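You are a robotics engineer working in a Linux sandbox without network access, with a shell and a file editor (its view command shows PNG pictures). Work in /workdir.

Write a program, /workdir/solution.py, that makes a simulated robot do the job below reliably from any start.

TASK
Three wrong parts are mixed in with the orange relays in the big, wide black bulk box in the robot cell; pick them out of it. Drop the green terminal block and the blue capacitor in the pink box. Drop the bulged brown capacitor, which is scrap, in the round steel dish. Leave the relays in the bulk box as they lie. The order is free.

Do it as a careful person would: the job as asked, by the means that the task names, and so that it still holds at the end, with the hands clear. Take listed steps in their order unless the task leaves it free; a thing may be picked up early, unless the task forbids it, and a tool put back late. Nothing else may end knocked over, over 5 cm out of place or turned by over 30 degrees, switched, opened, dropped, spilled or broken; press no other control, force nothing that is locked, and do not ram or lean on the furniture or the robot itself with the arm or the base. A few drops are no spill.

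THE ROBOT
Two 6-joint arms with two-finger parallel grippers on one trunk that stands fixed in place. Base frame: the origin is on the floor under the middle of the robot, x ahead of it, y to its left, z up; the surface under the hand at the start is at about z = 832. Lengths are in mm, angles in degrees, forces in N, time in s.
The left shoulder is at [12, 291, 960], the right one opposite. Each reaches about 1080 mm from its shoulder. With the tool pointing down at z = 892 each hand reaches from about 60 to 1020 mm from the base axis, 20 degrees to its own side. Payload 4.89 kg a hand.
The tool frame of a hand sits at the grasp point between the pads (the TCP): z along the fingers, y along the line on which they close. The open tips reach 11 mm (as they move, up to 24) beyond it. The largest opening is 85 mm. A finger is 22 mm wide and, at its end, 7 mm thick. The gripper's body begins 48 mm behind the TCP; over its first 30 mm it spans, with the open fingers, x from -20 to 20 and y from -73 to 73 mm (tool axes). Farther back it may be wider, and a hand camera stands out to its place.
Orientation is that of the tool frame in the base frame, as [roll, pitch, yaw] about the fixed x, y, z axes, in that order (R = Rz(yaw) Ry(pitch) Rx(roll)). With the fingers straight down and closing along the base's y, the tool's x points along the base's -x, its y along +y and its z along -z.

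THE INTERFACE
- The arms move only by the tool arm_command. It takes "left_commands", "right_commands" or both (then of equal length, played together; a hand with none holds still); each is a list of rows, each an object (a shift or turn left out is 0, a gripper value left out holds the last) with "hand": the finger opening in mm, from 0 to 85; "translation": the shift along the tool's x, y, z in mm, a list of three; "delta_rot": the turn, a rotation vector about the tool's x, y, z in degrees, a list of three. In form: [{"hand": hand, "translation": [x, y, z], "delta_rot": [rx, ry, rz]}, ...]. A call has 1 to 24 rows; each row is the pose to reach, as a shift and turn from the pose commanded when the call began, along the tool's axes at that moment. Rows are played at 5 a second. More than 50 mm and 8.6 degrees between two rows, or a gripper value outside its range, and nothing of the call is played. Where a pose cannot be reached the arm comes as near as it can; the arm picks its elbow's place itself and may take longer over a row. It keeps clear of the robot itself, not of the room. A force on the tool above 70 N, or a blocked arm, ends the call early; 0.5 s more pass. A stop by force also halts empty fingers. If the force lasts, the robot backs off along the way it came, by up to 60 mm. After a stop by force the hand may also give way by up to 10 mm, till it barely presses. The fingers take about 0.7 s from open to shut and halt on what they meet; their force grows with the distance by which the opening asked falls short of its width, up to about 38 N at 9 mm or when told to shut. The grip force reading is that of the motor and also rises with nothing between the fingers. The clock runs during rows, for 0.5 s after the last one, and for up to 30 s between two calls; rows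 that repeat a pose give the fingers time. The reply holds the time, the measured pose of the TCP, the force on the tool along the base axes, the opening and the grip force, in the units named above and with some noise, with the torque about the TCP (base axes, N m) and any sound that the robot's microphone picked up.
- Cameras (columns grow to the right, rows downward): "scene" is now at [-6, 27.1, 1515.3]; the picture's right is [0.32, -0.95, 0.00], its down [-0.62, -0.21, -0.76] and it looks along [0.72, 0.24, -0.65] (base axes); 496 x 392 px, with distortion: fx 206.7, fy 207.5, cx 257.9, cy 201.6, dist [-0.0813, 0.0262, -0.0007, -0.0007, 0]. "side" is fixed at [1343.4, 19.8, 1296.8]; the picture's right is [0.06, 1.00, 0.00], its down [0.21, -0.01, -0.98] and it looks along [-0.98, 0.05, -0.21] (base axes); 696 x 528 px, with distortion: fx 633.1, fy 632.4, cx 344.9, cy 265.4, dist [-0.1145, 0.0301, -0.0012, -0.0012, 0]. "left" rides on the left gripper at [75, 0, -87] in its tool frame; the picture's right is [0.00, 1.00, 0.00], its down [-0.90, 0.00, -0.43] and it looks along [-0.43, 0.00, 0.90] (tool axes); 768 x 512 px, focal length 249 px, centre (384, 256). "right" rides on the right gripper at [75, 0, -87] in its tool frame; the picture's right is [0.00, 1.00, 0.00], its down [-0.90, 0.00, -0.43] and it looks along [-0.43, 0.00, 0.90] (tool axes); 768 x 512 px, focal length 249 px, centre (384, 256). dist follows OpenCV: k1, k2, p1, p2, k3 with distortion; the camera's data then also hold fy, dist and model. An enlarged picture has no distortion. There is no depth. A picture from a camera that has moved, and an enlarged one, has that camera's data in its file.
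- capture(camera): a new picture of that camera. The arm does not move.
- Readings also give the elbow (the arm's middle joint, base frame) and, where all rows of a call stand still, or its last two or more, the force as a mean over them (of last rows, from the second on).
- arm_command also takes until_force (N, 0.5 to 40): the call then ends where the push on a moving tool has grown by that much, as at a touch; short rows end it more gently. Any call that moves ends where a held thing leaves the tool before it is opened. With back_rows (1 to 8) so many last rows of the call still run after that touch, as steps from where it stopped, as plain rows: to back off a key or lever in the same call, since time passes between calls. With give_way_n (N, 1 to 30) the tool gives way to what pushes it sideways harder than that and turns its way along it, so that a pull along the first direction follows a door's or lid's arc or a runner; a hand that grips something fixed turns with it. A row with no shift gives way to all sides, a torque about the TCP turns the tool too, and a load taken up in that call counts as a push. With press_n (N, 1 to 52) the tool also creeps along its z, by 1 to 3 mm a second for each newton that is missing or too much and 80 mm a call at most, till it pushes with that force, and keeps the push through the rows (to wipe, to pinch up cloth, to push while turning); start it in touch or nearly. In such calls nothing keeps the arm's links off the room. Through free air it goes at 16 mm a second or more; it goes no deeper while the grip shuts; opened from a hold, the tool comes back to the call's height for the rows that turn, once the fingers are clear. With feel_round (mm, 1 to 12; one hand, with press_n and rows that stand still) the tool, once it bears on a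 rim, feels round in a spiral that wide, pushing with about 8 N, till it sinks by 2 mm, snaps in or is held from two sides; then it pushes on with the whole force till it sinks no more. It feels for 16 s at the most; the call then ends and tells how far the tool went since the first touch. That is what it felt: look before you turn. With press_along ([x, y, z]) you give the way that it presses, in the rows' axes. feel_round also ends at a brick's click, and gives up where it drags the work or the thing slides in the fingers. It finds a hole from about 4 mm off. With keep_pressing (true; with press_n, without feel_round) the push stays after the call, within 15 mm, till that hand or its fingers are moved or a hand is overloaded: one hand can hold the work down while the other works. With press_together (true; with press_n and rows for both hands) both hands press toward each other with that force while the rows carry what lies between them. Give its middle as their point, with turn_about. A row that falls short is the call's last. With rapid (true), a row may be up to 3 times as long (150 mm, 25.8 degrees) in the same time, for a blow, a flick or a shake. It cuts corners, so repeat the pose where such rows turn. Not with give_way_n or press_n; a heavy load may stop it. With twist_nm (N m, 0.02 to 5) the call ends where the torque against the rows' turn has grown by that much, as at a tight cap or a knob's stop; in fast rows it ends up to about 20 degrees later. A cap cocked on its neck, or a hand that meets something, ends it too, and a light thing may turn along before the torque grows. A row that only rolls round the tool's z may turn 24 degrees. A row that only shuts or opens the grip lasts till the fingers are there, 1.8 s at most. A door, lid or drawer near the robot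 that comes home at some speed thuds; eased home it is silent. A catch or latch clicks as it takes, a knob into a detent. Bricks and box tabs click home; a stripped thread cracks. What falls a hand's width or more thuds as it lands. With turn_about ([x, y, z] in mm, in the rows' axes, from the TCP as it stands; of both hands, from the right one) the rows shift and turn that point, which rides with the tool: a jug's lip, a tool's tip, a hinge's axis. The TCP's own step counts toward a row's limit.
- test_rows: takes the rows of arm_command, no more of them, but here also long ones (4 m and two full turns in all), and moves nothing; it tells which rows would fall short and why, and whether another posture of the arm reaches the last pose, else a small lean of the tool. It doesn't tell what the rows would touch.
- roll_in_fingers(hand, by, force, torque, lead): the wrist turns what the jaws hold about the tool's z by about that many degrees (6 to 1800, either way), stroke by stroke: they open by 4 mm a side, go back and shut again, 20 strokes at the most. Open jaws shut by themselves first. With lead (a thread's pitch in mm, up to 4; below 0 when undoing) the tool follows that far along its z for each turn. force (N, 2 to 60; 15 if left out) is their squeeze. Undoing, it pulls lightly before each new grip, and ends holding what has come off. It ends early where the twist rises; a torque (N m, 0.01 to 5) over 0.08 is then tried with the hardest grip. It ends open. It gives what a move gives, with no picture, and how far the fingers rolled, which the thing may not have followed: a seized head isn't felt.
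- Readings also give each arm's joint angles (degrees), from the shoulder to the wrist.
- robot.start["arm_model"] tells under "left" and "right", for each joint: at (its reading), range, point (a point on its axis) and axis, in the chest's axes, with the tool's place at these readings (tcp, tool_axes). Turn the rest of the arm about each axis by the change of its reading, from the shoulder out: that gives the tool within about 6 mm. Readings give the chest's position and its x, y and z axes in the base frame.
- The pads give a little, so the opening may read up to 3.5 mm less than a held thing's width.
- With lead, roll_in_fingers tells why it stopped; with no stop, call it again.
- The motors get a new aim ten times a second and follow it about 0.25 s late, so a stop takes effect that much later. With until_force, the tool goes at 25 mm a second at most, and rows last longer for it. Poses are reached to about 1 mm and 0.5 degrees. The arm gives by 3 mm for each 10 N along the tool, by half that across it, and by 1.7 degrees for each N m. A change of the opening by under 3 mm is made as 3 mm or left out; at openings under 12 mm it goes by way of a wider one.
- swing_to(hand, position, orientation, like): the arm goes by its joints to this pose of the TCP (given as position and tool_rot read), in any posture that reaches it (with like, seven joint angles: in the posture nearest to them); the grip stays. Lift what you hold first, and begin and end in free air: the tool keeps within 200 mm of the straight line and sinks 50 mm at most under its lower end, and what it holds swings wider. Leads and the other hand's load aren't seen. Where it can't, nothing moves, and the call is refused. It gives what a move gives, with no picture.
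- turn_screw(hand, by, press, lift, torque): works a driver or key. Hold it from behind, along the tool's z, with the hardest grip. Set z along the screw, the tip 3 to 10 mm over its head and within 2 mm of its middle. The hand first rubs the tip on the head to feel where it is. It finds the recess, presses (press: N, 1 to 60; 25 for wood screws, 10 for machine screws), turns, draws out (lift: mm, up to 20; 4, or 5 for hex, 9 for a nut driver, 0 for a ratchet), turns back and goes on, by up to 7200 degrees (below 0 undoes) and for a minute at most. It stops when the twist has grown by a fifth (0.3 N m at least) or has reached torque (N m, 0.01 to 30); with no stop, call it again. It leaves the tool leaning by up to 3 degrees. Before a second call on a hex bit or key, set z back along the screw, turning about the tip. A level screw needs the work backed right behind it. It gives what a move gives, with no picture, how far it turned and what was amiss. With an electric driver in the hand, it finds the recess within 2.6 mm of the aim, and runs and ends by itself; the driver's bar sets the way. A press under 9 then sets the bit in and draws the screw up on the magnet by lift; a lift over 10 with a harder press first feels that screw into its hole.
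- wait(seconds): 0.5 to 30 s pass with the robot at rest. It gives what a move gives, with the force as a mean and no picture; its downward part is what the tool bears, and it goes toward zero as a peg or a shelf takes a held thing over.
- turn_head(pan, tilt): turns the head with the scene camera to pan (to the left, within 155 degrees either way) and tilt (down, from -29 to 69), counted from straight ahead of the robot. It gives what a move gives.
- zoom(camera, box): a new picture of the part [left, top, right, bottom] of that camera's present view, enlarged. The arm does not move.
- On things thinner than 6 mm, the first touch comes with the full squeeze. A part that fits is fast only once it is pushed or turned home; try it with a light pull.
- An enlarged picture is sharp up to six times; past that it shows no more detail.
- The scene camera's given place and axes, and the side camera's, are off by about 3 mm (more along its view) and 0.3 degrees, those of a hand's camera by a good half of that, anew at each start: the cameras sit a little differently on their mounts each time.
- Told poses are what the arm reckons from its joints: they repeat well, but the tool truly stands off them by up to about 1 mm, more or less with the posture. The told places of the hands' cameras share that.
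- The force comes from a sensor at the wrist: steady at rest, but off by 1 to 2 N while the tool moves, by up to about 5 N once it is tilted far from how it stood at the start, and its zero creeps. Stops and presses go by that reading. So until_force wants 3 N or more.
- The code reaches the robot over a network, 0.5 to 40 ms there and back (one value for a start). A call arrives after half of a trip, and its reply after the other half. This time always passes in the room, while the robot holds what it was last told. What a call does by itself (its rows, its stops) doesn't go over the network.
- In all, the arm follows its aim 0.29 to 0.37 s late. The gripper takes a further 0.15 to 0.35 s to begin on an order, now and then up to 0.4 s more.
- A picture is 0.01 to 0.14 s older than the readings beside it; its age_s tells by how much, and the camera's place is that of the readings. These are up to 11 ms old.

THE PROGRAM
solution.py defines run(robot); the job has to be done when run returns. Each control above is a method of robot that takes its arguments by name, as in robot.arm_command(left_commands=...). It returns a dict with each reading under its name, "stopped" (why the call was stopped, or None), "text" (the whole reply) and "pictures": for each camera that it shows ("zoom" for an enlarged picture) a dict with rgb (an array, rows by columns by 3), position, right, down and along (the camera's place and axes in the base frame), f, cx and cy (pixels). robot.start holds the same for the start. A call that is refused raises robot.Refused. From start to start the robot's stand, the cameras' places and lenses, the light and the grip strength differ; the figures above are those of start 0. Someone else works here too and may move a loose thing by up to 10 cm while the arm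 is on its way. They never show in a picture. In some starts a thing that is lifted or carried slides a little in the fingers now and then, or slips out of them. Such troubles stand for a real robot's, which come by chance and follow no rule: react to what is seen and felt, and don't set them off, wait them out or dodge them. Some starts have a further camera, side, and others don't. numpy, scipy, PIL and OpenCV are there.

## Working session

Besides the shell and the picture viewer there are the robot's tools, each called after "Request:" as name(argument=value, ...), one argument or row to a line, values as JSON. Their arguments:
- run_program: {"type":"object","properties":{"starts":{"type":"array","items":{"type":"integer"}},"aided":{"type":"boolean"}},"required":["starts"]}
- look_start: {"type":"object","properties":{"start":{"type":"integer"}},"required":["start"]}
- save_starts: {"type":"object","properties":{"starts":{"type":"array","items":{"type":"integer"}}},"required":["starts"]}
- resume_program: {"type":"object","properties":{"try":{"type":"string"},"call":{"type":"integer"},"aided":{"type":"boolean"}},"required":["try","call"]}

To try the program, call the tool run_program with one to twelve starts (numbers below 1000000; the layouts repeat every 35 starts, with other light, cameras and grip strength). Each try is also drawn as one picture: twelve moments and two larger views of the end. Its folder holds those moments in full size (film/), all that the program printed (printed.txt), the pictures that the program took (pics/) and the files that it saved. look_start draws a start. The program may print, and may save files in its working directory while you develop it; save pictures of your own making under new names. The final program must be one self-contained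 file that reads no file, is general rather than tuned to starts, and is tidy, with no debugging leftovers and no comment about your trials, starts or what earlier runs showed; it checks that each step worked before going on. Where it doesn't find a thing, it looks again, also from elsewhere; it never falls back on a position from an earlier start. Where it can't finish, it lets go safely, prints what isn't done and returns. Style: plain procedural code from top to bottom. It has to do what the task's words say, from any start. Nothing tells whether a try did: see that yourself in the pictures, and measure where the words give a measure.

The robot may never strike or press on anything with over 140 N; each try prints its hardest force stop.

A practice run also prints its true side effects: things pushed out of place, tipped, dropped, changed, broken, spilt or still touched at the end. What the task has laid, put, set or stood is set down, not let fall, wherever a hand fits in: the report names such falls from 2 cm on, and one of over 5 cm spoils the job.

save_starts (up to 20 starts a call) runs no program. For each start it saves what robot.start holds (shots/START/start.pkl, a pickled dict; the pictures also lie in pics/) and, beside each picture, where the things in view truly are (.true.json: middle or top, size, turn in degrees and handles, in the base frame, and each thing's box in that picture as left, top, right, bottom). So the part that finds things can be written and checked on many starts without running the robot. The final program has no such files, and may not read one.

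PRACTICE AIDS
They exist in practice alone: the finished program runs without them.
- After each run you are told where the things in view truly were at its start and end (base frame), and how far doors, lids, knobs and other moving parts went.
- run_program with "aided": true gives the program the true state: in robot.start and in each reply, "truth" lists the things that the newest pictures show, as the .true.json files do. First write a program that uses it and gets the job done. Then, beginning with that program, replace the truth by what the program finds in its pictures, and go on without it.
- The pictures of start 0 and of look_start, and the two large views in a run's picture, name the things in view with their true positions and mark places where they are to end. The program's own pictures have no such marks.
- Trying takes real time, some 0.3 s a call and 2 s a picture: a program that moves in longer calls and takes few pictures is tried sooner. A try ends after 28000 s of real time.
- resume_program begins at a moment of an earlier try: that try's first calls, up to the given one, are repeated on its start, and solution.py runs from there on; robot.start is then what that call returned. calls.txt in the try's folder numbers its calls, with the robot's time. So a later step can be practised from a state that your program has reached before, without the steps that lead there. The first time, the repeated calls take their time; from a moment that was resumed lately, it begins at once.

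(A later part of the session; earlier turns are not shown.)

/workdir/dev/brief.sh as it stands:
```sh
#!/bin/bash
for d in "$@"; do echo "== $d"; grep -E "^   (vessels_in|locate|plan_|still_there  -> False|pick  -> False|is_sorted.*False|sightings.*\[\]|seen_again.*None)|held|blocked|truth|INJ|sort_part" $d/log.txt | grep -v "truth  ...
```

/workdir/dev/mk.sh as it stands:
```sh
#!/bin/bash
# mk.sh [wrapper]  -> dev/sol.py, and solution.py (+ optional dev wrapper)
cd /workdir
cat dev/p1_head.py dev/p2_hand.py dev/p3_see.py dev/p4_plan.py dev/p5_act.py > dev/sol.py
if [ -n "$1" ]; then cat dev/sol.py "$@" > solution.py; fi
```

```bash
cd /workdir; dev/mk.sh; sed -n 1,330p dev/sol.py
```

```text
"""Pick the three wrong parts out of the relays' bulk box and sort them.

The left arm does the work with its own camera; a feeder beside the bulk box bars the right arm's way.
Lengths are in mm and angles in degrees. A pose is [x, y, z, yaw, lean_x, lean_y]: the place of the TCP,
the hand's turn about the vertical, and how far the fingers lean toward the base's x and y.
"""
from contextlib import suppress
from itertools import product

import cv2
import numpy as np
from scipy.ndimage import binary_fill_holes
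from scipy.spatial import ConvexHull
from scipy.spatial.transform import Rotation

GREEN, BLUE, BROWN = "green terminal block", "blue capacitor", "bulged brown capacitor"
VESSELS = BULK, PINK, DISH = "black bulk box", "pink box", "steel dish"
RELAY = "orange relay"
JOB = {GREEN: PINK, BLUE: PINK, BROWN: DISH}

# Each way in which a thing can rest, the likeliest first: its form, then its length, width and height.
CAPACITOR = [("roller", 28, 18, 18), ("drum", 18, 18, 28)]
SHAPES = {
    GREEN: [("block", 23, 19, 13), ("block", 23, 13, 19), ("block", 19, 13, 23)],
    BLUE: CAPACITOR,
    BROWN: CAPACITOR,
    BULK: [("tub", 280, 240, 85)],
    PINK: [("tub", 100, 100, 50)],
    DISH: [("drum", 91, 91, 50)],
}
RELAY_HEIGHT = 15
# How far from its vessel's middle each part is let go, so that one does not land on another.
ASIDE = {GREEN: 17, BLUE: -17, BROWN: 0}
# Of each vessel: corner radius, the inside's inset at the rim and at the floor, and the depth.
WALLS = {BULK: (12, 5, 9, 81), PINK: (11, 4, 7, 47), DISH: (45.5, 1.5, 8, 46)}
# Hue range, least saturation and least brightness, after white balance.
COLOURS = {
    GREEN: (100, 160, 0.2, 0.18),
    BLUE: (185, 220, 0.24, 0.2),
    RELAY: (6, 42, 0.28, 0.15),
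    PINK: (315, 360, 0.13, 0.25),
}

UP = np.array([0.0, 0.0, 1.0])
FINGERS_DOWN = np.diag([-1.0, 1.0, -1.0])
CAMERA_IN_TOOL = np.array([75.0, 0.0, -87.0])
AHEAD_OF_FINGERS = [144, 0, 624, 320]   # the part of the hand camera's view that is enlarged
WIDE_OPEN = 85
TOUCH = 5   # N

# Pairs of poses, high above the work, from which the left hand surveys the cell.
LOOKOUTS = [
    ([630, 50, 1240, 0, 18, 0], [630, -110, 1230, 0, 18, 0]),
    ([690, 200, 1220, 0, 20, 0], [690, 40, 1220, 0, 20, 0]),
    ([540, 100, 1240, 0, 10, 0], [540, -80, 1240, 0, 10, 0]),
]
RIGHT_HAND_PARKED = [310, -260, 1340]


# ---------------------------------------------------------------- the hand and the arm

def turn(yaw):
    """Rotation matrices about the vertical."""
    return Rotation.from_rotvec(np.multiply.outer(yaw, UP), degrees=True).as_matrix()


def tool_axes(poses):
    """The tool's axes, as matrix columns, for one pose or many."""
    lean = np.stack([poses[..., 5], -poses[..., 4], 0 * poses[..., 4]], -1)
    return Rotation.from_rotvec(lean, degrees=True).as_matrix() @ turn(poses[..., 3]) @ FINGERS_DOWN


def measured_axes(reading, side):
    return Rotation.from_euler("xyz", reading[side + "_tool_rot"], degrees=True).as_matrix()


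def present_pose(cell):
    """The left hand's measured pose; its yaw is counted the way the wrist joint has turned."""
    now = cell["now"]
    axes = measured_axes(now, "left")
    slope = axes[:2, 2] / max(np.linalg.norm(axes[:2, 2]), 1e-9)
    lean = slope * np.degrees(np.arccos(np.clip(-axes[2, 2], -1, 1)))
    rest = axes.T @ tool_axes(np.array([0, 0, 0, 0, *lean]))
    yaw = np.degrees(np.arctan2(rest[1, 0], rest[0, 0]))
    joints = now["left_joint angles"]
    yaw += 360 * round((joints[6] - joints[0] - yaw) / 360)
    return np.array([*now["left_position"], yaw, *lean])


def measure_arm(start):
    """Base point and link lengths of the left arm."""
    model = start["arm_model"]["left"]
    joints, tcp = np.array(model["point"]), np.array(model["tcp"])
    across = np.array(model["axis"][1])
    in_plane = joints - np.outer(joints @ across, across)
    return {
        "base": joints[0] + start["chest position"],
        "length": np.linalg.norm(in_plane[3] - in_plane[1]) + np.linalg.norm(in_plane[4] - in_plane[3]),
        "offset": (joints[0] - joints[5]) @ across,
        "wrist": abs((joints[6] - joints[5]) @ model["axis"][5]),
        "hand": (tcp - joints[5]) @ np.array(model["tool_axes"])[:, 2],
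    }


def reachable(cell, poses):
    """Which poses the left arm takes with its elbow still bent and its wrist short of the stops."""
    arm = cell["arm"]
    fingers = tool_axes(poses)[..., 2]
    wrist = poses[..., :3] - arm["hand"] * fingers - arm["base"]
    radius = np.maximum(np.linalg.norm(wrist[..., :2], axis=-1), arm["offset"])
    bearing = np.degrees(np.arctan2(wrist[..., 1], wrist[..., 0]) + np.arcsin(arm["offset"] / radius))
    ahead, across = turn(bearing)[..., 0], turn(bearing)[..., 1]
    link = np.cross(fingers, across)
    end = wrist - arm["wrist"] * link / np.linalg.norm(link, axis=-1, keepdims=True)
    stretch = np.hypot((end * ahead).sum(-1), end[..., 2]) / arm["length"]
    return (stretch > 0.45) & (stretch < 0.988) & (abs(poses[..., 3] - bearing) < 163)


def finger_length(opening):
    """How far the tips reach beyond the TCP."""
    return np.interp(opening, [25, 34, 50, 70, 85], [23.7, 23, 21, 16, 11])


def loft(spacing, *sections):
    """Points on a body that runs through rectangular sections (z, x0, x1, y0, y1)."""
    points = []
    for first, last in zip(sections, sections[1:]):
        for z, x0, x1, y0, y1 in np.linspace(first, last, int(abs(last[0] - first[0]) / spacing) + 2):
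            xs = np.linspace(x0, x1, int((x1 - x0) / spacing) + 2)
            ys = np.linspace(y0, y1, int((y1 - y0) / spacing) + 2)[1:-1]
            points += [(x, y, z) for x in xs for y in (y0, y1)] + [(x, y, z) for y in ys for x in (x0, x1)]
    return np.array(points)


def hand_pieces(opening):
    """Convex pieces of the hand as points in the tool frame; the first two are the fingertips."""
    tip, gap = finger_length(opening), opening / 2
    pivot = np.interp(opening, [18, 85], [-65, -85])
    jaw = [
        loft(3, (tip, -11, 11, gap, gap + 7), (tip - 10, -11, 11, gap, gap + 14)),
        loft(7, (tip - 10, -11, 11, gap, gap + 14), (tip - 36, -11, 11, gap, gap + 14)),
        loft(9, (tip - 34, -20, 20, gap, gap + 11), (-75, -20, 20, 4, 22)),
        loft(7, (tip - 40, -14, 14, gap + 4, gap + 27), (tip - 47, -14, 14, gap + 4, gap + 32),
             (pivot, -14, 14, 48, 69), (pivot - 9, -14, 14, 48, 69)),
    ]
    body = [
        loft(12, (-48, -20, 20, -20, 20), (-80, -22, 22, -43, 43), (-98, -38, 38, -40, 40)),
        loft(25, (-98, -38, 38, -40, 40), (-190, -40, 40, -40, 40), (-290, -50, 50, -50, 50)),
        loft(10, (-80, -60, -36, -20, 20), (-122, -60, -36, -20, 20)),
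        loft(7, (-81, 83, 87, -15, 15), (-91, 60, 91, -15, 15), (-107, 66, 98, -15, 15)),
    ]
    return [piece * [1, side, 1] for piece in jaw for side in (1, -1)] + body


def in_base(poses, points):
    """Points of the tool frame in the base frame, for one pose or many."""
    return points @ np.swapaxes(tool_axes(poses), -1, -2) + poses[..., None, :3]


# ---------------------------------------------------------------- seeing

def project(view, points):
    """Pixel column and row of points, and their depth."""
    rays = np.asarray(points) - view["position"]
    depth = rays @ view["along"]
    scale = view["f"] / np.maximum(depth, 1)
    return view["cx"] + scale * (rays @ view["right"]), view["cy"] + scale * (rays @ view["down"]), depth


def at_level(view, points, level):
    """Where the camera's rays through points meet a level plane."""
    rays = np.asarray(points) - view["position"]
    return view["position"] + rays * ((level - view["position"][2]) / rays[..., 2])[..., None]


def crossing(first, first_point, second, second_point):
    """The point on the first camera's ray that comes nearest to the second camera's ray."""
    rays = np.column_stack([first_point - first["position"], second["position"] - second_point])
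    along = np.linalg.lstsq(rays, second["position"] - first["position"], rcond=None)[0]
    return first["position"] + along[0] * rays[:, 0]


def white_point(rgb):
    """The camera's colour cast, from the grey machinery that fills a wide picture."""
    pixels = rgb.reshape(-1, 3)[::5].astype(np.float32)
    high, low = pixels.max(1), pixels.min(1)
    grey = pixels[(high > 70) & (high < 235) & (low > 0.65 * high)]
    return np.median(grey / grey.mean(1, keepdims=True), 0) if len(grey) else np.ones(3, np.float32)


def prepare(picture, white, pose, opening):
    """Add to a picture its balanced colours and the mask of what the hand leaves in view."""
    view = dict(picture)
    rgb = cv2.GaussianBlur(view["rgb"].astype(np.float32) / (255 * white), (0, 0), 0.7)
    view["hue"], view["sat"], view["val"] = cv2.split(cv2.cvtColor(rgb, cv2.COLOR_RGB2HSV))
    view["white"] = rgb.min(2)
    free = np.ones(rgb.shape[:2], np.uint8)
    for piece in hand_pieces(opening)[:9]:
        column, row, depth = project(view, in_base(pose, piece))
        corners = np.column_stack([column, row])[depth > 5].round().astype(np.int32)
        cv2.fillConvexPoly(free, cv2.convexHull(corners), 0)
    view["free"] = cv2.erode(free, disc(view["f"] / 100)) > 0
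    return view


def disc(radius):
    size = 2 * max(1, round(radius)) + 1
    return cv2.getStructuringElement(cv2.MORPH_ELLIPSE, (size, size))


def dark_on_bright(view, level):
    """Mask of what is much darker than the ground round it, as the brown part is on bright steel."""
    size = round(50 * view["f"] / (view["position"][2] - level))
    return view["white"] < cv2.blur(view["white"], (size, size)) - 0.3


def coloured(view, name, level):
    """Mask of the pixels that have a thing's colour; level is about the height where it lies."""
    if name == BULK:
        grey = np.percentile(view["val"][view["free"]], 95)
        return (view["val"] < 0.38 * grey) | (view["sat"] > 0.3)
    low, high, saturation, brightness = COLOURS[RELAY if name == BROWN else name]
    tinted = (view["hue"] >= low) & (view["hue"] <= high) & (view["sat"] > saturation) & view["free"]
    mask = tinted & (view["val"] > brightness) & (view["sat"] * (view["val"] + 0.01) > 0.3 * saturation)
    if name != BROWN or not mask.any():
        return mask
    # Brown has the relays' hue, but lacks their wide faces, which are bright or strong in colour.
    per_mm = view["f"] / (view["position"][2] - level)
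    bright = view["val"] > max(0.5, 0.72 * np.percentile(view["val"][mask], 80))
    strong = view["val"] * view["sat"] > 0.42
    faces = cv2.morphologyEx(np.uint8(mask & (bright | strong)), cv2.MORPH_OPEN, disc(4 * per_mm))
    return (mask | tinted & dark_on_bright(view, level)) & (cv2.dilate(faces, disc(1.5 * per_mm)) == 0)


def evidence(view, name, level):
    """Per pixel: 1 where it shows the thing's colour, -1 where it does not, 0 where it is hidden."""
    if name not in view:
        colour = np.uint8(coloured(view, name, level))
        votes = np.full(colour.shape, -1, np.float32)
        per_mm = view["f"] / (view["position"][2] - level)
        if name == GREEN:
            # The block's metal windows count half, and so do a capacitor's white stripe and bare end.
            votes[cv2.morphologyEx(colour, cv2.MORPH_CLOSE, disc(3 * per_mm)) > 0] = 0.5
        if name in (BLUE, BROWN):
            bare = cv2.morphologyEx(view["white"], cv2.MORPH_TOPHAT, disc(6 * per_mm)) > 0.12
            bare |= dark_on_bright(view, level) & (name == BROWN)
            bare = (bare & cv2.dilate(colour, disc(9 * per_mm)) | binary_fill_holes(colour)) & (view["sat"] < 0.36)
            votes[cv2.morphologyEx(colour | bare, cv2.MORPH_CLOSE, disc(1.5 * per_mm)) > 0] = 0.5
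        votes[colour > 0] = 1
        view[name] = votes * view["free"]
    return view[name]


def from_above(view, image, centre, half, step):
    """Resample an image on the level square round centre: rows run along x, columns along y."""
    offsets = np.arange(-round(half / step), round(half / step) + 1) * step
    x, y = np.meshgrid(offsets, offsets, indexing="ij")
    column, row, _ = project(view, centre + np.stack([x, y, 0 * x], -1))
    return cv2.remap(image, column.astype(np.float32), row.astype(np.float32), cv2.INTER_LINEAR)


def faces_of(shape):
    """The outlines of a shape's two ends, about its middle."""
    form, length, width, height = shape
    angles = np.radians(np.arange(0, 360, 15) + 7.5)
    cos, sin, one = np.cos(angles), np.sin(angles), np.ones(len(angles))
    if form == "roller":
        return [np.column_stack([end * one * length, cos * width, sin * height]) / 2 for end in (1, -1)]
    if form == "drum":
        return [np.column_stack([cos * length, sin * width, end * one * height]) / 2 for end in (1, -1)]
    corner, taper = (11, 4) if form == "tub" else (0, 0)
    rim = np.column_stack([np.sign(cos) * (length / 2 - corner) + corner * cos,
                           np.sign(sin) * (width / 2 - corner) + corner * sin, one * height / 2])
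    return [rim, rim * [1, 1, -1] - taper * np.column_stack([np.sign(cos), np.sign(sin), 0 * one])]


def stencil(view, thing, half, step):
    """The coloured part of a thing as the view shows it, on the grid of from_above."""
    centre, middle = thing["centre"], round(half / step)
    ends = [centre + face @ turn(thing["yaw"]).T for face in faces_of(thing["shape"])]
    patches = [(np.vstack(ends), 1)]
    if thing["shape"][0] in ("roller", "drum"):
        # A capacitor's sleeve leaves the middle of its ends bare.
        patches += [(0.75 * end + 0.25 * end.mean(0), 0) for end in ends
                    if (view["position"] - end.mean(0)) @ (end.mean(0) - centre) > 0]
    image = np.zeros((2 * middle + 1, 2 * middle + 1), np.uint8)
    for points, value in patches:
        flat = (at_level(view, points, centre[2]) - centre)[:, 1::-1] / step + middle
        cv2.fillConvexPoly(image, cv2.convexHull(np.int32(16 * flat)), value, shift=4)
    return image.astype(np.float32)


def match(view, name, centre, spread, like=None):
    """Fit a thing's outline to one view, at centre's level and within spread of it.

    With like, its way of resting is kept and its yaw only trimmed. The result's fit is the overlap of
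    outline and colour, from 0 to 1; seen is the share of the outline that the view could show.
    """
    size = max(SHAPES[name][0][1:])
    step, half = size ** 0.5 / 11, 0.95 * size
    votes = from_above(view, evidence(view, name, centre[2]), centre, half + spread, step)
    best = {"score": -np.inf}

    def attempt(shape, yaw):
        thing = {"name": name, "shape": shape, "yaw": yaw, "centre": centre}
        outline = stencil(view, thing, half, step)
        scores = cv2.GaussianBlur(cv2.matchTemplate(votes, outline, cv2.TM_CCORR), (0, 0), 1.5)
        scores *= 1 if shape == SHAPES[name][0] else 0.85
        peak = np.array(np.unravel_index(scores.argmax(), scores.shape))
        if scores.max() > best["score"]:
            shift = np.append((peak - (len(scores) - 1) / 2) * step, 0)
            best.update(thing, centre=centre + shift, score=scores.max(), outline=outline, peak=peak)

    for shape in [] if like else SHAPES[name]:
        for yaw in [0] if shape[0] == "drum" else range(-90, 90, 10):
            attempt(shape, yaw)
    shape, yaw = (like or best)["shape"], (like or best)["yaw"]
    for trim in (0, -1, 1, -2, 2, -3.5, 3.5, -5, 5, -7, 7):
        attempt(shape, yaw + trim)
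    inside, (row, column) = best.pop("outline") > 0, best.pop("peak")
    patch = votes[row:row + len(inside), column:column + len(inside)]
    fringe = (cv2.dilate(inside.astype(np.uint8), disc(0.2 * size / step)) > 0) & ~inside
    own, shown = patch > 0.75, inside & (patch != 0)
    covered = min((inside & (patch > 0)).sum(), 3 * (inside & own).sum())
    best["fit"] = covered / max(shown.sum() + (own & fringe).sum(), 1)
    best["seen"] = shown.sum() / max(inside.sum(), 1)
    best["stripe"] = (inside & (patch > 0) & ~own).sum() / max(inside.sum(), 1)
    return best
```

```bash
cd /workdir; sed -n 330,660p dev/sol.py
```

```text
def in_stereo(name, top, side, centre, spread):
    """Fit a thing near centre in two views: the top one gives its place, the other one its height."""
    thing = match(top, name, centre, spread)
    for _ in range(2):
        other = match(side, name, thing["centre"], spread, like=thing)
        thing = match(top, name, crossing(top, thing["centre"], side, other["centre"]), spread / 2)
    return dict(thing, fit=min(thing["fit"], other["fit"] + 0.15), seen=min(thing["seen"], other["seen"]))


def blobs(view, name, level):
    """Where the larger patches of a thing's colour lie, if they are at that level."""
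    radius = SHAPES[name][0][2] / 8 * view["f"] / (view["position"][2] - level)
    mask = cv2.morphologyEx(np.uint8(evidence(view, name, level) > 0), cv2.MORPH_OPEN, disc(radius))
    _, _, stats, middles = cv2.connectedComponentsWithStats(mask)
    column, row = middles[1 + np.argsort(-stats[1:, cv2.CC_STAT_AREA])[:10]].T
    rays = np.outer(column - view["cx"], view["right"]) + np.outer(row - view["cy"], view["down"])
    rays += view["f"] * view["along"]
    return at_level(view, view["position"] + rays[rays[:, 2] < -0.5 * np.linalg.norm(rays, axis=1)], level)


def best_first(things):
    """Things in the order of their fit. A stripe adds to it: a relay in the shade looks brown, but has none."""
    return sorted(things, key=lambda thing: -thing["fit"] * thing["seen"] - min(thing["stripe"], 0.15))


def glimpses(view, name, level):
    """What one view shows that could be a part lying at that level, the likeliest first."""
    parts = [match(view, name, point, 14) for point in blobs(view, name, level)]
    return best_first([part for part in parts if part["fit"] > 0.4 and part["seen"] > 0.5])


def sightings(name, top, side, level):
    """What two views agree on as being the coloured thing, the likeliest first."""
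    _, length, width, _ = SHAPES[name][0]
    agreement = cv2.blur(evidence(side, name, level), (round(width * side["f"] / 330),) * 2)
    levels = level + np.arange(-140.0, 80.0, 2)
    things = []
    for point in blobs(top, name, level):
        points = at_level(top, np.tile(point, (len(levels), 1)), levels)
        column, row, _ = project(side, points)
        votes = cv2.remap(agreement, np.float32([column]), np.float32([row]), cv2.INTER_LINEAR, borderValue=-1)[0]
        if votes.max() > 0:
            things.append(in_stereo(name, top, side, points[(votes - abs(levels - level) / 500).argmax()], length / 2))
    return best_first([thing for thing in things if thing["fit"] > 0.62 and thing["seen"] > 0.5])


def relay_heap(first, second, ahead):
    """The middle of the relays: on the level where the orange of two views coincides best."""
    best = (0, None)
    for level in np.arange(first["position"][2] - 650, first["position"][2] - 150, 4):
        centre = np.append(ahead, level)
        one, two = (from_above(view, np.float32(coloured(view, RELAY, level)), centre, 450, 3)
                    for view in (first, second))
        shared = cv2.blur(one * two, (61, 61))
        score = shared.max() * (one * two).sum() / max((one + two).sum(), 1)
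        if score > best[0] and shared.max() > 0.04:
            best = (score, centre + np.append(np.argwhere(shared > 0.8 * shared.max()).mean(0) * 3 - 450, 0))
    return best[1]


def rim_level(vessel):
    return vessel["centre"][2] + vessel["shape"][3] / 2


def floor_level(vessel):
    return rim_level(vessel) - WALLS[vessel["name"]][3]


def beyond_rim(vessel, points):
    """How far points lie outside a vessel's outline, seen from above; below 0 inside it."""
    corner = WALLS[vessel["name"]][0]
    local = (points - vessel["centre"]) @ turn(vessel["yaw"])
    over = abs(local[..., :2]) - np.array(vessel["shape"][1:3]) / 2 + corner
    return np.linalg.norm(np.maximum(over, 0), axis=-1) + np.minimum(over.max(-1), 0) - corner


def contains(vessel, point):
    return beyond_rim(vessel, point) < -4 and floor_level(vessel) - 15 < point[2] < rim_level(vessel)


def slope_of(image):
    """An image's gradient as complex numbers."""
    return cv2.Sobel(image, cv2.CV_32F, 0, 1) + 1j * cv2.Sobel(image, cv2.CV_32F, 1, 0)


def fit_rim(vessel, views, spread, rises=(0,), turns=(0,)):
    """Shift a vessel by up to spread, and raise and turn it, to where its rim's edges show best."""
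    step = 1.5
    half = round((vessel["shape"][1] / 2 + 12) / step)
    x, y = np.mgrid[-half:half + 1, -half:half + 1] * step
    greys = [cv2.GaussianBlur(np.log(view["val"] + 0.1), (0, 0), 0.6) for view in views]
    best = {"fit": -1}
    for rise in rises:
        rim, edges = np.append(vessel["centre"][:2], rim_level(vessel) + rise), 0
        for view, grey in zip(views, greys):
            slope = slope_of(from_above(view, grey, rim, spread + half * step, step))
            free = from_above(view, np.float32(view["free"]), rim, spread + half * step, step)
            edges += cv2.erode(free, disc(2)) * slope ** 2 / (abs(slope) ** 2 + 0.03) / len(views)
        for angle in turns:
            turned = dict(vessel, yaw=vessel["yaw"] + angle)
            distance = np.float32(beyond_rim(turned, rim + np.stack([x, y, 0 * x], -1)))
            ring = sum(np.exp(-((distance + inset) / 1.5) ** 2) for inset in (0, WALLS[vessel["name"]][1]))
            ring = ring / ring.sum() * np.exp(2j * np.angle(slope_of(distance)))
            scores = sum(cv2.matchTemplate(np.float32(part(edges)), np.float32(part(ring)), cv2.TM_CCORR)
                         for part in (np.real, np.imag))
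            if scores.max() > best["fit"]:
                shift = (np.array(np.unravel_index(scores.argmax(), scores.shape)) - (len(scores) - 1) / 2) * step
                best = dict(turned, centre=vessel["centre"] + [*shift, rise], fit=scores.max())
    return best


def seen_again(vessel, view):
    """A vessel as a new view shows it, near its last place and at the same height, or None."""
    name = vessel["name"]
    if name == DISH:
        dish = fit_rim(vessel, [view], 130)
        return dish if dish["fit"] > 0.43 else None
    box = match(view, name, vessel["centre"], 120, like=vessel if name == BULK else None)
    if box["fit"] < 0.65 or box["seen"] < 0.4:
        return None
    return box if name == PINK else fit_rim(box, [view], 24, turns=range(-3, 4))


def vessels_in(first, second, ahead):
    """The vessels that two views from high up show, by name."""
    heap = relay_heap(first, second, ahead)
    if heap is None:
        return {}
    floor = heap[2] - 0.6 * RELAY_HEIGHT
    box = match(second, BULK, np.append(heap[:2], floor + WALLS[BULK][3] - SHAPES[BULK][0][3] / 2), 120)
    # The bulk box is nearly square; its rim tells which way round it stands.
    box = fit_rim(box, [second], 45, turns=[*range(-3, 4), *range(87, 94)])
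    box = fit_rim(box, [first, second], 9, rises=range(-10, 11))
    dish = {"name": DISH, "shape": SHAPES[DISH][0], "yaw": 0, "centre": np.append(ahead, floor)}
    dish = fit_rim(dish, [first, second], 400, rises=range(0, 70, 6))
    dish = fit_rim(dish, [first, second], 12, rises=range(-6, 7))
    found = [box, dish, *sightings(PINK, first, second, floor + 40)[:1]]
    return {vessel["name"]: vessel for vessel in found if vessel["fit"] > 0.55}


def still_there(cell, view, part):
    """False if a close view shows the part's place without the part's colour."""
    _, length, width, height = part["shape"]
    grid = np.array(list(product(np.linspace(-0.4, 0.4, 9), np.linspace(-0.45, 0.45, 9), [0.2])))
    points = part["centre"] + grid * [length, width, height] @ turn(part["yaw"]).T
    column, row, _ = project(view, points)
    pixels = tuple(np.clip([row, column], 0, np.subtract(view["free"].shape, 1)[:, None]).astype(int))
    shown = view["free"][pixels] & (wall_room(cell, part, np.linspace(points, view["position"], 40)).min(0) > 3)
    colour = evidence(view, part["name"], part["centre"][2]) > 0
    colour |= coloured(view, RELAY, part["centre"][2]) & (part["name"] == BROWN)
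    return shown.mean() < 0.3 or colour[pixels][shown].mean() > 0.15


# ---------------------------------------------------------------- planning

def travel_height(cell):
    """The TCP's height at which the fingers and a held part pass over every rim."""
    return max(rim_level(vessel) for vessel in cell["vessels"].values()) + 52


def feeder_side(cell):
    """The least y that the hand may reach: the feeder stands right behind the bulk box's right wall."""
    box = cell["vessels"][BULK]
    return box["centre"][1] + (faces_of(box["shape"])[0] @ turn(box["yaw"]).T)[:, 1].min()


def feeder_room(cell, poses):
    """How far the wide open hand stays from the feeder's side."""
    points = np.vstack(hand_pieces(WIDE_OPEN))
    extremes = points[ConvexHull(points).vertices]
    return poses[:, 1] + (tool_axes(poses)[:, 1] @ extremes.T).min(1) - feeder_side(cell)


def backed_off(poses, height):
    """Poses drawn back along the fingers until the TCP is at a height."""
    fingers = tool_axes(poses)[..., 2]
    shift = fingers * ((height - poses[..., 2]) / fingers[..., 2])[..., None]
    return poses + np.concatenate([shift, 0 * shift], -1)


def outward(cell, point):
    """The level direction from the arm's base to a point."""
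    way = point[:2] - cell["arm"]["base"][:2]
    return way / np.linalg.norm(way)


def viewing_pose(cell, spot, camera, rise):
    """A pose, rise above travel height, with the camera near (x, y) and the spot clear of the fingers."""
    shifts = range(-200, 201, 20)
    x, y, yaw, lean = np.array(list(product(shifts, shifts, range(-210, 181, 30), (0, 10, 20, 30))), float).T
    poses = np.column_stack([camera[0] + x, camera[1] + y, 0 * x + travel_height(cell) + rise, yaw,
                             np.outer(lean, outward(cell, spot))])
    axes = tool_axes(poses)
    poses[:, :2] -= (axes @ CAMERA_IN_TOOL)[:, :2]
    rays = np.einsum("nij,ni->nj", axes, spot - poses[:, :3]) - CAMERA_IN_TOOL
    ahead, aside = np.degrees(np.arctan2(rays[:, :2].T, rays[:, 2]))
    cost = np.hypot(x, y) + 0.6 * lean + 0.1 * abs(yaw - present_pose(cell)[3])
    cost += 5 * np.maximum(abs(ahead + 8) - 10, 0) + 5 * np.maximum(abs(aside) - 35, 0)
    usable = reachable(cell, poses) & (feeder_room(cell, poses) > 5)
    return poses[usable][cost[usable].argmin()] if usable.any() else present_pose(cell)


def neighbour_gaps(view, part):
    """Map, in mm steps round the part, of the distance to the relays and the other parts."""
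    mask = sum(coloured(view, name, part["centre"][2]) for name in (RELAY, GREEN, BLUE))
    others = np.uint8(from_above(view, np.float32(mask), part["centre"], 80, 1) > 0.5)
    others[cv2.dilate(stencil(view, part, 80, 1), disc(3)) > 0] = 0
    return cv2.distanceTransform(1 - cv2.morphologyEx(others, cv2.MORPH_OPEN, disc(2)), cv2.DIST_L2, 5)


def neighbour_room(part, gaps, points):
    """How far points are from the things that lie round the part."""
    offsets = points - part["centre"]
    cells = np.clip(offsets[..., :2] + len(gaps) / 2, 0, len(gaps) - 1).astype(int)
    return np.maximum(gaps[cells[..., 0], cells[..., 1]], offsets[..., 2] + part["shape"][3] / 2 - RELAY_HEIGHT - 2)


def wall_room(cell, part, points):
    """How far points are from the vessels' walls, on the part's side of them, and from the feeder."""
    room = points[..., 1] - feeder_side(cell)
    for name, vessel in cell["vessels"].items():
        _, at_rim, at_floor, depth = WALLS[name]
        below = rim_level(vessel) - points[..., 2]
        beside = beyond_rim(vessel, points) + np.interp(below, [0, depth], [0, at_floor - at_rim])
        if contains(vessel, part["centre"]):
            beside = -beside - at_rim
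        room = np.minimum(room, np.maximum(beside, -below))
    return room


def open_side(cell, spot):
    """How far aside of a spot to hold the camera: away from the walls, else toward the robot."""
    ways = 90 * turn(np.arange(0, 360, 30))[..., 0]
    cameras = np.append(spot[:2], travel_height(cell) - CAMERA_IN_TOOL[2]) + ways
    room = np.minimum(wall_room(cell, {"centre": spot}, np.linspace(spot, cameras, 40)), 30).mean(0)
    return ways[(room - 0.01 * ways[:, :2] @ outward(cell, spot)).argmax(), :2]


def hand_points(opening):
    """Points all over the hand, and over the gap between its fingertips."""
    gap = product((-11, 0, 11), np.linspace(-opening / 2, opening / 2, 12), [finger_length(opening)])
    return np.vstack(hand_pieces(opening) + [list(gap)])


def best_fitting(cell, part, gaps, poses, openings, cost):
    """Index of the pose in reach that has the best mix of low cost and room round the hand, or None.

    The hand widens toward the wrist, so where it fits at the end it also gets there along its fingers.
    """
    for centre, yaw in cell["tried"]:
        if np.linalg.norm(centre[:2] - part["centre"][:2]) < 6:
            cost = cost + 5 * (abs((poses[:, 3] - yaw + 90) % 180 - 90) < 30)
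    usable = reachable(cell, poses) & reachable(cell, backed_off(poses, travel_height(cell)))
    hands = {opening: hand_points(opening) for opening in set(openings)}
    best, least = None, 15
    for index in np.flatnonzero(usable)[cost[usable].argsort()]:
        if cost[index] >= least:
            break
        points = in_base(poses[index], hands[openings[index]])
        room = neighbour_room(part, gaps, points).min()
        if room >= 1.5:
            room = min(room, wall_room(cell, part, points).min())
        total = cost[index] + 1.2 * max(7 - room, 0)
        if room >= 1.5 and total < least:
            best, least = index, total
    return best


def plan_grasp(cell, part, gaps):
    """A deep grasp with the fingertips on the floor, as (pose, opening, width gripped), or None."""
    form, length, width, height = part["shape"]
    quarter, skew, pitch, roll, shift, play = np.array(list(product(
        range(-3, 4), (0, -12, 12, -24, 24), range(-42, 43, 6), range(-15, 16, 5), (0, -5, 5), (7, 4)))).T
    yaw = part["yaw"] + 90 * quarter + skew
    lean = np.einsum("nij,jn->ni", turn(yaw)[:, :2, :2], [pitch, roll])
    poses = np.column_stack([np.zeros((len(yaw), 3)), yaw, lean])
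    axes = tool_axes(poses)
    outline = np.vstack(faces_of(part["shape"])) @ turn(part["yaw"]).T
    openings = 2 * np.round(abs(axes[..., 1] @ outline.T).max(1) + play)
    lowest = 11 * abs(axes[:, 2, 0]) + (openings / 2 + 7) * abs(axes[:, 2, 1])
    hold = (height / 2 + shift * axes[:, 2, 0] - lowest) / -axes[:, 2, 2]   # from the part's middle to the tips
    poses[:, :3] = (part["centre"] + shift[:, None] * axes[..., 0]
                    + (hold - finger_length(openings))[:, None] * axes[..., 2])

    lengthwise = quarter % 2 == 1
    cost = 0.06 * abs(pitch) + 0.1 * abs(roll) + 0.15 * abs(skew) + 0.2 * abs(shift) + 0.003 * abs(yaw)
    cost += 1.2 * np.maximum(height / 2 - hold, 0) + 0.8 * (7 - play) + 4 * (lengthwise & (form == "roller"))
    best = best_fitting(cell, part, gaps, poses, openings, np.where(hold > 3, cost, np.inf))
    return None if best is None else (poses[best], openings[best], length if lengthwise[best] else width)


def plan_slide(cell, part, gaps):
    """For a hemmed-in part: a pose with the shut fingertips on top of it and a way to open floor, or None."""
    leans = range(-42, 43, 7)
    poses = np.array(list(product([0.0], [0], [0], range(-210, 181, 15), leans, leans)))
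    corners = in_base(poses, np.array(list(product((-11, 11), (-7, 7), [finger_length(0)]))))
    lowest = corners[..., 2:] < corners[..., 2:].min(1, keepdims=True) + 1
    poses[:, :3] = part["centre"] + UP * part["shape"][3] / 2 - (corners * lowest).sum(1) / lowest.sum(1)
    cost = 0.12 * np.hypot(poses[:, 4], poses[:, 5]) + 0.003 * abs(poses[:, 3])
    best = best_fitting(cell, part, gaps, poses, np.zeros(len(poses)), cost)
    if best is None:
        return None

    ways = np.vstack([length * turn(np.arange(0, 360, 10))[..., 0] for length in (15, 25, 35)])
    # A roller turns under the fingertips: it lags behind them, so they begin a little behind its crest.
    across = turn(part["yaw"])[:, 1]
    rolled = np.outer(ways @ across, across) * (part["shape"][0] == "roller")
    starts = -0.12 * rolled
    paths = part["centre"] + np.linspace(0, 1, 8)[:, None, None] * (ways - 0.6 * rolled)
    outline = np.vstack(faces_of(part["shape"])) @ turn(part["yaw"]).T * [1, 1, 0]
    bumps = (neighbour_room(part, gaps, paths[2:, :, None] + outline) < 1).any(2).mean(0)
    hand = in_base(poses[best], hand_points(0))
    hand_room = wall_room(cell, part, hand + np.array([starts, ways])[:, :, None]).min((0, 2))
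    gain = np.minimum(neighbour_room(part, gaps, paths[-1]), 35) + np.minimum(wall_room(cell, part, paths[-1]), 70)
    gain -= 0.4 * paths[-1, :, :2] @ outward(cell, part["centre"]) + 100 * bumps + 1000 * (hand_room < 1)
    way = gain.argmax()
    return poses[best] + [*starts[way], 0, 0, 0], ways[way] - starts[way]


def release_pose(cell, name):
    """Where the hand lets a part go: low in its vessel, and as upright as the arm's reach allows."""
    vessel = cell["vessels"][JOB[name]]
    yaw = (vessel["yaw"] + 45) % 90 - 45
    tips = vessel["centre"] + turn(yaw) @ [ASIDE[name], 0, -10]
    poses = np.array([[0, 0, 0, yaw, *(lean * outward(cell, tips))] for lean in range(0, 28, 3)])
    poses[:, :3] = tips - finger_length(20) * tool_axes(poses)[..., 2]
    usable = reachable(cell, poses) & reachable(cell, backed_off(poses, travel_height(cell)))
    return poses[usable.argmax()] if usable.any() else None
```

```bash
cd /workdir; sed -n 660,940p dev/sol.py
```

```text
# ---------------------------------------------------------------- moving and looking

def rows_between(reading, side, positions, axes):
    """Rows of arm_command that lead a hand from its measured pose through these poses."""
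    start = measured_axes(reading, side)
    shifts = (positions - reading[side + "_position"]) @ start
    turns = Rotation.from_matrix(start.T @ axes).as_rotvec(degrees=True)
    return [{"translation": shift.tolist(), "delta_rot": turned.tolist()} for shift, turned in zip(shifts, turns)]


def move(cell, pose, opening=None, until_force=None):
    """Move the left hand straight to a pose. False if that force, or a lost part, ended the move early."""
    guard = {"until_force": until_force} if until_force else {}
    for _ in range(4):
        start = present_pose(cell)
        way = pose - start
        count = int(max(np.linalg.norm(way[:3]) / 25, (abs(way[3]) + np.linalg.norm(way[4:])) / 7)) + 1
        poses = start + np.outer(np.arange(1, count + 1)[:24] / count, way)
        if abs(way[3]) > 10 and BULK in cell["vessels"]:
            # A turning hand swings its camera round; it does so farther from the feeder.
            poses[:count - 1, 1] += np.clip(-feeder_room(cell, poses), 0, 40)[:count - 1]
        rows = rows_between(cell["now"], "left", poses[:, :3], tool_axes(poses))
        if opening is not None:
            rows = [dict(row, hand=float(opening)) for row in rows]
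        cell["now"] = cell["robot"].arm_command(left_commands=rows, **guard)
        stopped = cell["now"]["stopped"]
        if stopped and not guard and "held" not in stopped:
            raise RuntimeError(stopped)
        if stopped or count <= 24:
            return not stopped
    raise RuntimeError("the arm does not get to where it is sent")


def travel(cell, pose):
    """Move to a pose, also if a held part is lost on the way."""
    if not move(cell, pose):
        move(cell, pose)


def set_fingers(cell, opening):
    """Open or shut the left hand where it stands."""
    cell["now"] = cell["robot"].arm_command(left_commands=[{"hand": float(opening)}] * 3)


def holding(cell):
    return cell["now"]["left_gripper_width"] > 8 and cell["now"]["left_gripper_force"] > 10


def withdraw(cell):
    """Draw the hand back along its fingers to travel height."""
    if present_pose(cell)[2] < travel_height(cell) - 3:
        travel(cell, backed_off(present_pose(cell), travel_height(cell)))


def park_right_arm(cell):
    """Lift the right hand and draw it back, out of the left arm's way."""
    for goal in ([*cell["now"]["right_position"][:2], RIGHT_HAND_PARKED[2]], RIGHT_HAND_PARKED):
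        positions = np.linspace(cell["now"]["right_position"], goal, 11)[1:]
        axes = np.tile(measured_axes(cell["now"], "right"), (10, 1, 1))
        cell["now"] = cell["robot"].arm_command(right_commands=rows_between(cell["now"], "right", positions, axes))
        if cell["now"]["stopped"]:
            raise RuntimeError(cell["now"]["stopped"])


def look(cell, enlarged=False):
    """A new view from the left hand's camera."""
    if enlarged:
        picture = cell["robot"].zoom(camera="left", box=AHEAD_OF_FINGERS)["pictures"]["zoom"]
    else:
        picture = cell["robot"].capture(camera="left")["pictures"]["left"]
    if "white" not in cell:
        cell["white"] = white_point(picture["rgb"])
    return prepare(picture, cell["white"], present_pose(cell), cell["now"]["left_gripper_width"])


def look_at(cell, spot, offset=(0, 0), rise=0):
    """Open the empty hand and view a spot from above, with the camera about that far aside."""
    move(cell, viewing_pose(cell, spot, spot[:2] + offset, rise), WIDE_OPEN)
    return look(cell, enlarged=True)


def survey(cell, wanted):
    """View the cell from one pair of lookouts after another till the wanted vessels are found."""
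    wanted = set(wanted)
    for pair in LOOKOUTS:
        views = []
        for pose in np.array(pair, float):
            travel(cell, pose)
            views.append(look(cell))
        found = vessels_in(*views, np.mean(pair, 0)[:2] + [70, 30])
        cell["vessels"].update({name: found[name] for name in wanted & set(found)})
        wanted -= set(found)
        if not wanted:
            return True
    return False


def follow_vessel(cell, name, view):
    """Bring a vessel's place up to date from a view, or failing that by a new survey."""
    vessel = seen_again(cell["vessels"][name], view)
    if vessel:
        cell["vessels"][name] = vessel
    return bool(vessel) or survey(cell, [name])


# ---------------------------------------------------------------- the job

def likely_spots(cell, name):
    """Search from high up, the bulk box first and then all round, and yield where the part seems to lie."""
    level = floor_level(cell["vessels"][BULK]) + SHAPES[name][0][3] / 2
    box = cell["vessels"][BULK]["centre"][:2]
    between = np.mean([vessel["centre"][:2] for vessel in cell["vessels"].values()], 0)
    all_round = between + list(product((-200, 0, 120), (-120, 160)))
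    for count, place in enumerate([box, between, box + [-60, 0], box + [60, 0], *all_round]):
        view = look_at(cell, np.append(place, level), (-60, 0), rise=110)
        if count == 0 and not follow_vessel(cell, BULK, view):
            return
        spots = [part["centre"] for part in glimpses(view, name, level)]
        yield from [spot for spot in spots if np.linalg.norm(spot[:2] - place) < 220][:2]
        if name in cell["let go at"]:
            yield np.append(cell["let go at"].pop(name), level)


def locate(cell, name):
    """Find a part in two close views, one of them from right above. Returns it and that view, or None."""
    for spot in likely_spots(cell, name):
        for _ in range(3):
            side = look_at(cell, spot, open_side(cell, spot))
            top = look_at(cell, spot)
            parts = sightings(name, top, side, spot[2])
            if not parts:
                break
            if np.linalg.norm(parts[0]["centre"] - spot) < 20:
                return on_floor(cell, parts[0], top), top
            spot = parts[0]["centre"]
    return None


def on_floor(cell, part, view):
    """A part set on the level of the bulk box's floor, if it lies about on it or seems sunk into the table."""
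    box = cell["vessels"][BULK]
    level = floor_level(box) + part["shape"][3] / 2
    if -25 < part["centre"][2] - level < (10 if contains(box, part["centre"]) else 0):
        return dict(part, centre=at_level(view, part["centre"], level))
    return part


def feel_down(cell, part, pose, opening):
    """Come down to a pose at the part till the fingertips touch. False if the part is gone or the way barred."""
    hover = backed_off(pose, travel_height(cell))
    move(cell, hover, opening)
    if abs(present_pose(cell) - hover).max() > 3:
        return False
    if not move(cell, backed_off(pose, pose[2] + 32), until_force=TOUCH) or not still_there(cell, look(cell), part):
        return False
    move(cell, backed_off(pose, pose[2] - 9), until_force=TOUCH)
    # Among the relays an early touch may be on one of them; elsewhere the ground's height is less sure.
    return present_pose(cell)[2] < pose[2] + (8.5 if contains(cell["vessels"][BULK], part["centre"]) else 13)


def slide(cell, part, pose, way):
    """Draw a part along the floor under the shut fingertips."""
    if feel_down(cell, part, pose, 0):
        pressed = present_pose(cell) - [0, 0, 1.5, 0, 0, 0]
        move(cell, pressed)
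        move(cell, pressed + [*way, 0, 0, 0], until_force=2 * TOUCH)
    withdraw(cell)


def pick(cell, part, pose, opening, width):
    """Grip a part just above the floor and, if it has the right width, lift it. True if it is held."""
    if feel_down(cell, part, pose, opening):
        low = present_pose(cell)
        move(cell, backed_off(low, low[2] + 0.4 + finger_length(width) - finger_length(opening)))
        cell["taken at"] = present_pose(cell), opening
        set_fingers(cell, 0)
        if not holding(cell) or abs(cell["now"]["left_gripper_width"] - width) > 4.5:
            set_fingers(cell, opening)
    withdraw(cell)
    return holding(cell)


def deliver(cell, name):
    """Carry the held part to its vessel, make sure that it is below, and let go low inside it."""
    for _ in range(5):
        aimed = release_pose(cell, name)
        if aimed is None or not move(cell, backed_off(aimed, travel_height(cell))):
            break
        if not holding(cell) or not follow_vessel(cell, JOB[name], look(cell)):
            break
        pose = release_pose(cell, name)
        if pose is None or np.linalg.norm(pose[:3] - aimed[:3]) > 12:
            continue
        if not move(cell, backed_off(pose, travel_height(cell))):
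            break
        move(cell, pose, until_force=TOUCH)
        if present_pose(cell)[2] < pose[2] + 15:
            set_fingers(cell, cell["now"]["left_gripper_width"] + 9)
            break
        withdraw(cell)
    cell["let go at"][name] = present_pose(cell)[:2]
    withdraw(cell)


def put_back(cell):
    """If the hand still holds something, lay it down where it was taken."""
    if holding(cell):
        pose, opening = cell["taken at"]
        withdraw(cell)
        move(cell, backed_off(pose, travel_height(cell)))
        move(cell, backed_off(pose, pose[2] + 2), until_force=TOUCH)
        set_fingers(cell, opening)
    withdraw(cell)


def is_sorted(cell, name):
    """Look into a part's vessel, from right above and if need be from aside: does the part lie in it?"""
    for offset in ((0, 0), (-100, 0)):
        view = look_at(cell, cell["vessels"][JOB[name]]["centre"], offset)
        vessel = seen_again(cell["vessels"][JOB[name]], view)
        if vessel:
            cell["vessels"][JOB[name]] = vessel
            level = floor_level(vessel) + SHAPES[name][0][3] / 2
            if any(contains(vessel, part["centre"]) for part in glimpses(view, name, level)):
                return True
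    return False


def sort_part(cell, name):
    """Bring one part to its vessel, starting over after any mishap. True once it is seen there."""
    for _ in range(10):
        found = locate(cell, name)
        if not found:
            return False
        part, view = found
        if contains(cell["vessels"][JOB[name]], part["centre"]):
            return True
        gaps = neighbour_gaps(view, part)
        grasp = plan_grasp(cell, part, gaps)
        plan = grasp or plan_slide(cell, part, gaps)
        if not plan:
            return False
        cell["tried"].append((part["centre"], plan[0][3]))
        if not grasp:
            slide(cell, part, *plan)
        elif pick(cell, part, *grasp):
            deliver(cell, name)
            put_back(cell)
            if is_sorted(cell, name):
                return True
    return False


def run(robot):
    cell = {"robot": robot, "now": robot.start, "arm": measure_arm(robot.start),
            "vessels": {}, "tried": [], "let go at": {}}
    to_do = list(JOB)
    try:
        park_right_arm(cell)
        if not survey(cell, VESSELS):
            print("Not found:", ", ".join(name for name in VESSELS if name not in cell["vessels"]))
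        # A part that gives trouble gets a second round after the others.
        for name in 2 * list(JOB):
            if name in to_do and {BULK, JOB[name]} <= set(cell["vessels"]) and sort_part(cell, name):
                to_do.remove(name)
    except (RuntimeError, robot.Refused) as trouble:
        print("Stopped:", trouble)
        if cell["vessels"]:
            with suppress(RuntimeError, robot.Refused):
                put_back(cell)
    for name in to_do:
        print(f"Not done: the {name} is not seen in the {JOB[name]}.")
    if not to_do:
        print("All three parts are sorted.")
```

```bash
cd /workdir; W=260 dev/brief.sh runs/027_start105; cat runs/027_start105/printed.txt | tail; ls runs/027_start105 runs/027_start105/pics | head -80
```

```text
== runs/027_start105
 vessels_in -> {<black [ 698.6 -124.4 977.2] yaw 0 fit 0.81 seen 1.00 err [-1.4 0.6 -0.8]>, <steel [620.5 102. 964.7] yaw 0 fit 0.85 seen 0.00 err [ 0.5 1. -4.3]>, <pink [756. 227.2 985.1] yaw -92 fit 0.88 seen 1.00 err [-2. -0.8 -2.9]>} (10.7s)
 sightings ['green'] -> [] (0.0s)
 sightings ['green'] -> [] (0.0s)
 sightings ['green'] -> [] (0.0s)
 locate ['green'] -> None (106.3s)
 sort_part ['green'] -> False (106.3s)
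 locate ['blue '] -> [<blue [781.8 230.4 972.7] yaw -89 fit 0.82 seen 1.00 err [ 0.8 2.4 -0.3]>, .] (35.7s)
 sort_part ['blue '] -> True (35.7s)
 locate ['bulge'] -> [<bulge [665. 62.8 947.7] yaw -2 fit 0.94 seen 1.00 err [-0. 1.8 2.7]>, .] (20.2s)
 plan_grasp -> None (5.9s)
 plan_slide -> [[674.7 66.2 981.8 45. 7. 0. ], [34.4 -6.7 0. ]] (3.8s)
 locate ['bulge'] -> [<bulge [665.4 62.1 947.7] yaw 0 fit 0.97 seen 1.00 err [-0.6 3.1 2.7]>, .] (18.8s)
 plan_grasp -> None (5.8s)
 plan_slide -> [[667.5 53.4 982. -75. -14. -7. ], [34.5 -6.8 0. ]] (4.0s)
 locate ['bulge'] -> [<bulge [678.9 60. 947.7] yaw 0 fit 0.92 seen 1.00 err [-0.1 3. 2.7]>, .] (25.0s)
 plan_grasp -> [[685.7 61.5 964.8 0. -6. -5. ], 32.0, 18] (2.4s)
 pick -> False (30.3s)
 locate ['bulge'] -> [<bulge [678.8 63. 947.7] yaw 1 fit 0.93 seen 1.00 err [-0.2 2. 2.7]>, .] (19.9s)
 plan_grasp -> [[683.9 63.4 963.4 -11. -1. -4.9], 38.0, 18] (2.6s)
 pick -> False (30.9s)
 locate ['bulge'] -> [<bulge [679.2 62.2 947.7] yaw -1 fit 0.94 seen 1.00 err [0.2 2.2 2.7]>, .] (19.7s)
 plan_grasp -> [[681.7 56.2 961.2 -67. -2.3 5.5], 46.0, 28] (3.0s)
 pick -> False (33.7s)
 locate ['bulge'] -> [<bulge [679.1 62.2 947.7] yaw -1 fit 0.95 seen 1.00 err [0.1 2.2 2.7]>, .] (23.1s)
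 plan_grasp -> None (2.0s)
 plan_slide -> [[679.1 62.9 980.4 30. 0. 0. ], [34.5 -6.7 0. ]] (0.4s)
 locate ['bulge'] -> [<bulge [680. 61.5 947.7] yaw -4 fit 0.93 seen 1.00 err [-0. 2.5 2.7]>, .] (20.8s)
 plan_grasp -> None (1.3s)
 plan_slide -> [[679.9 61.3 980.4 60. 0. 0. ], [35. 0.3 0. ]] (0.3s)
 locate ['bulge'] -> [<bulge [686.7 61.2 947.7] yaw 0 fit 0.93 seen 1.00 err [-0.3 3.2 2.7]>, .] (17.7s)
 plan_grasp -> [[691.7 62.6 963.8 0. 0. -5. ], 32.0, 18] (0.4s)
 #159 t664 3 rows [691.5 63. 977.2 0.1 0.1 -5.2] w 0.0 29.6 F [0.9, 0.3, 1.1] stopped in row 2 (left hand): the held thing left the tool; the commanded pose is now the 
 pick -> False (23.5s)
 locate ['bulge'] -> [<bulge [687.1 56. 947.7] yaw -15 fit 0.91 seen 1.00 err [0.1 5. 2.7]>, .] (19.4s)
 plan_grasp -> [[684. 60.2 963.1 -39. -3.1 -3.9], 42.0, 18] (0.6s)
 #175 t695 7 rows [ 620.7 101.8 1071.7 -0. 0.3 -0.2] w 0.0 29.7 F [0.7, 0.4, -0.2] stopped in row 7 (left hand): the held thing left the tool; the commanded pose is now the ['heard: thud']
 sort_part ['bulge'] -> True (504.9s)
 sightings ['green'] -> [] (0.0s)
 sightings ['green'] -> [] (0.0s)
 sightings ['green'] -> [] (0.0s)
 locate ['green'] -> None (95.0s)
 sort_part ['green'] -> False (95.0s)
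Not done: the green terminal block is not seen in the pink box.
runs/027_start105:
calls.txt
film
film.png
log.txt
pics
printed.txt
solution.py
views.pkl

runs/027_start105/pics:
198_left.json
198_left.png
200_left.json
200_left.png
202_zoom.json
202_zoom.png
205_zoom.json
205_zoom.png
207_zoom.json
207_zoom.png
209_zoom.json
209_zoom.png
211_zoom.json
211_zoom.png
213_zoom.json
213_zoom.png
215_zoom.json
215_zoom.png
217_zoom.json
217_zoom.png
220_zoom.json
220_zoom.png
222_zoom.json
222_zoom.png
224_zoom.json
224_zoom.png
226_zoom.json
226_zoom.png
228_zoom.json
228_zoom.png
230_zoom.json
230_zoom.png
232_zoom.json
232_zoom.png
234_zoom.json
234_zoom.png
237_zoom.json
237_zoom.png
239_zoom.json
239_zoom.png
241_zoom.json
241_zoom.png
243_zoom.json
243_zoom.png
245_zoom.json
245_zoom.png
247_zoom.json
247_zoom.png
249_zoom.json
249_zoom.png
251_zoom.json
251_zoom.png
254_zoom.json
254_zoom.png
257_left.json
257_left.png
264_zoom.json
264_zoom.png
266_zoom.json
266_zoom.png
268_zoom.json
268_zoom.png
273_left.json
273_left.png
280_zoom.json
280_zoom.png
282_zoom.json
282_zoom.png
284_zoom.json
```

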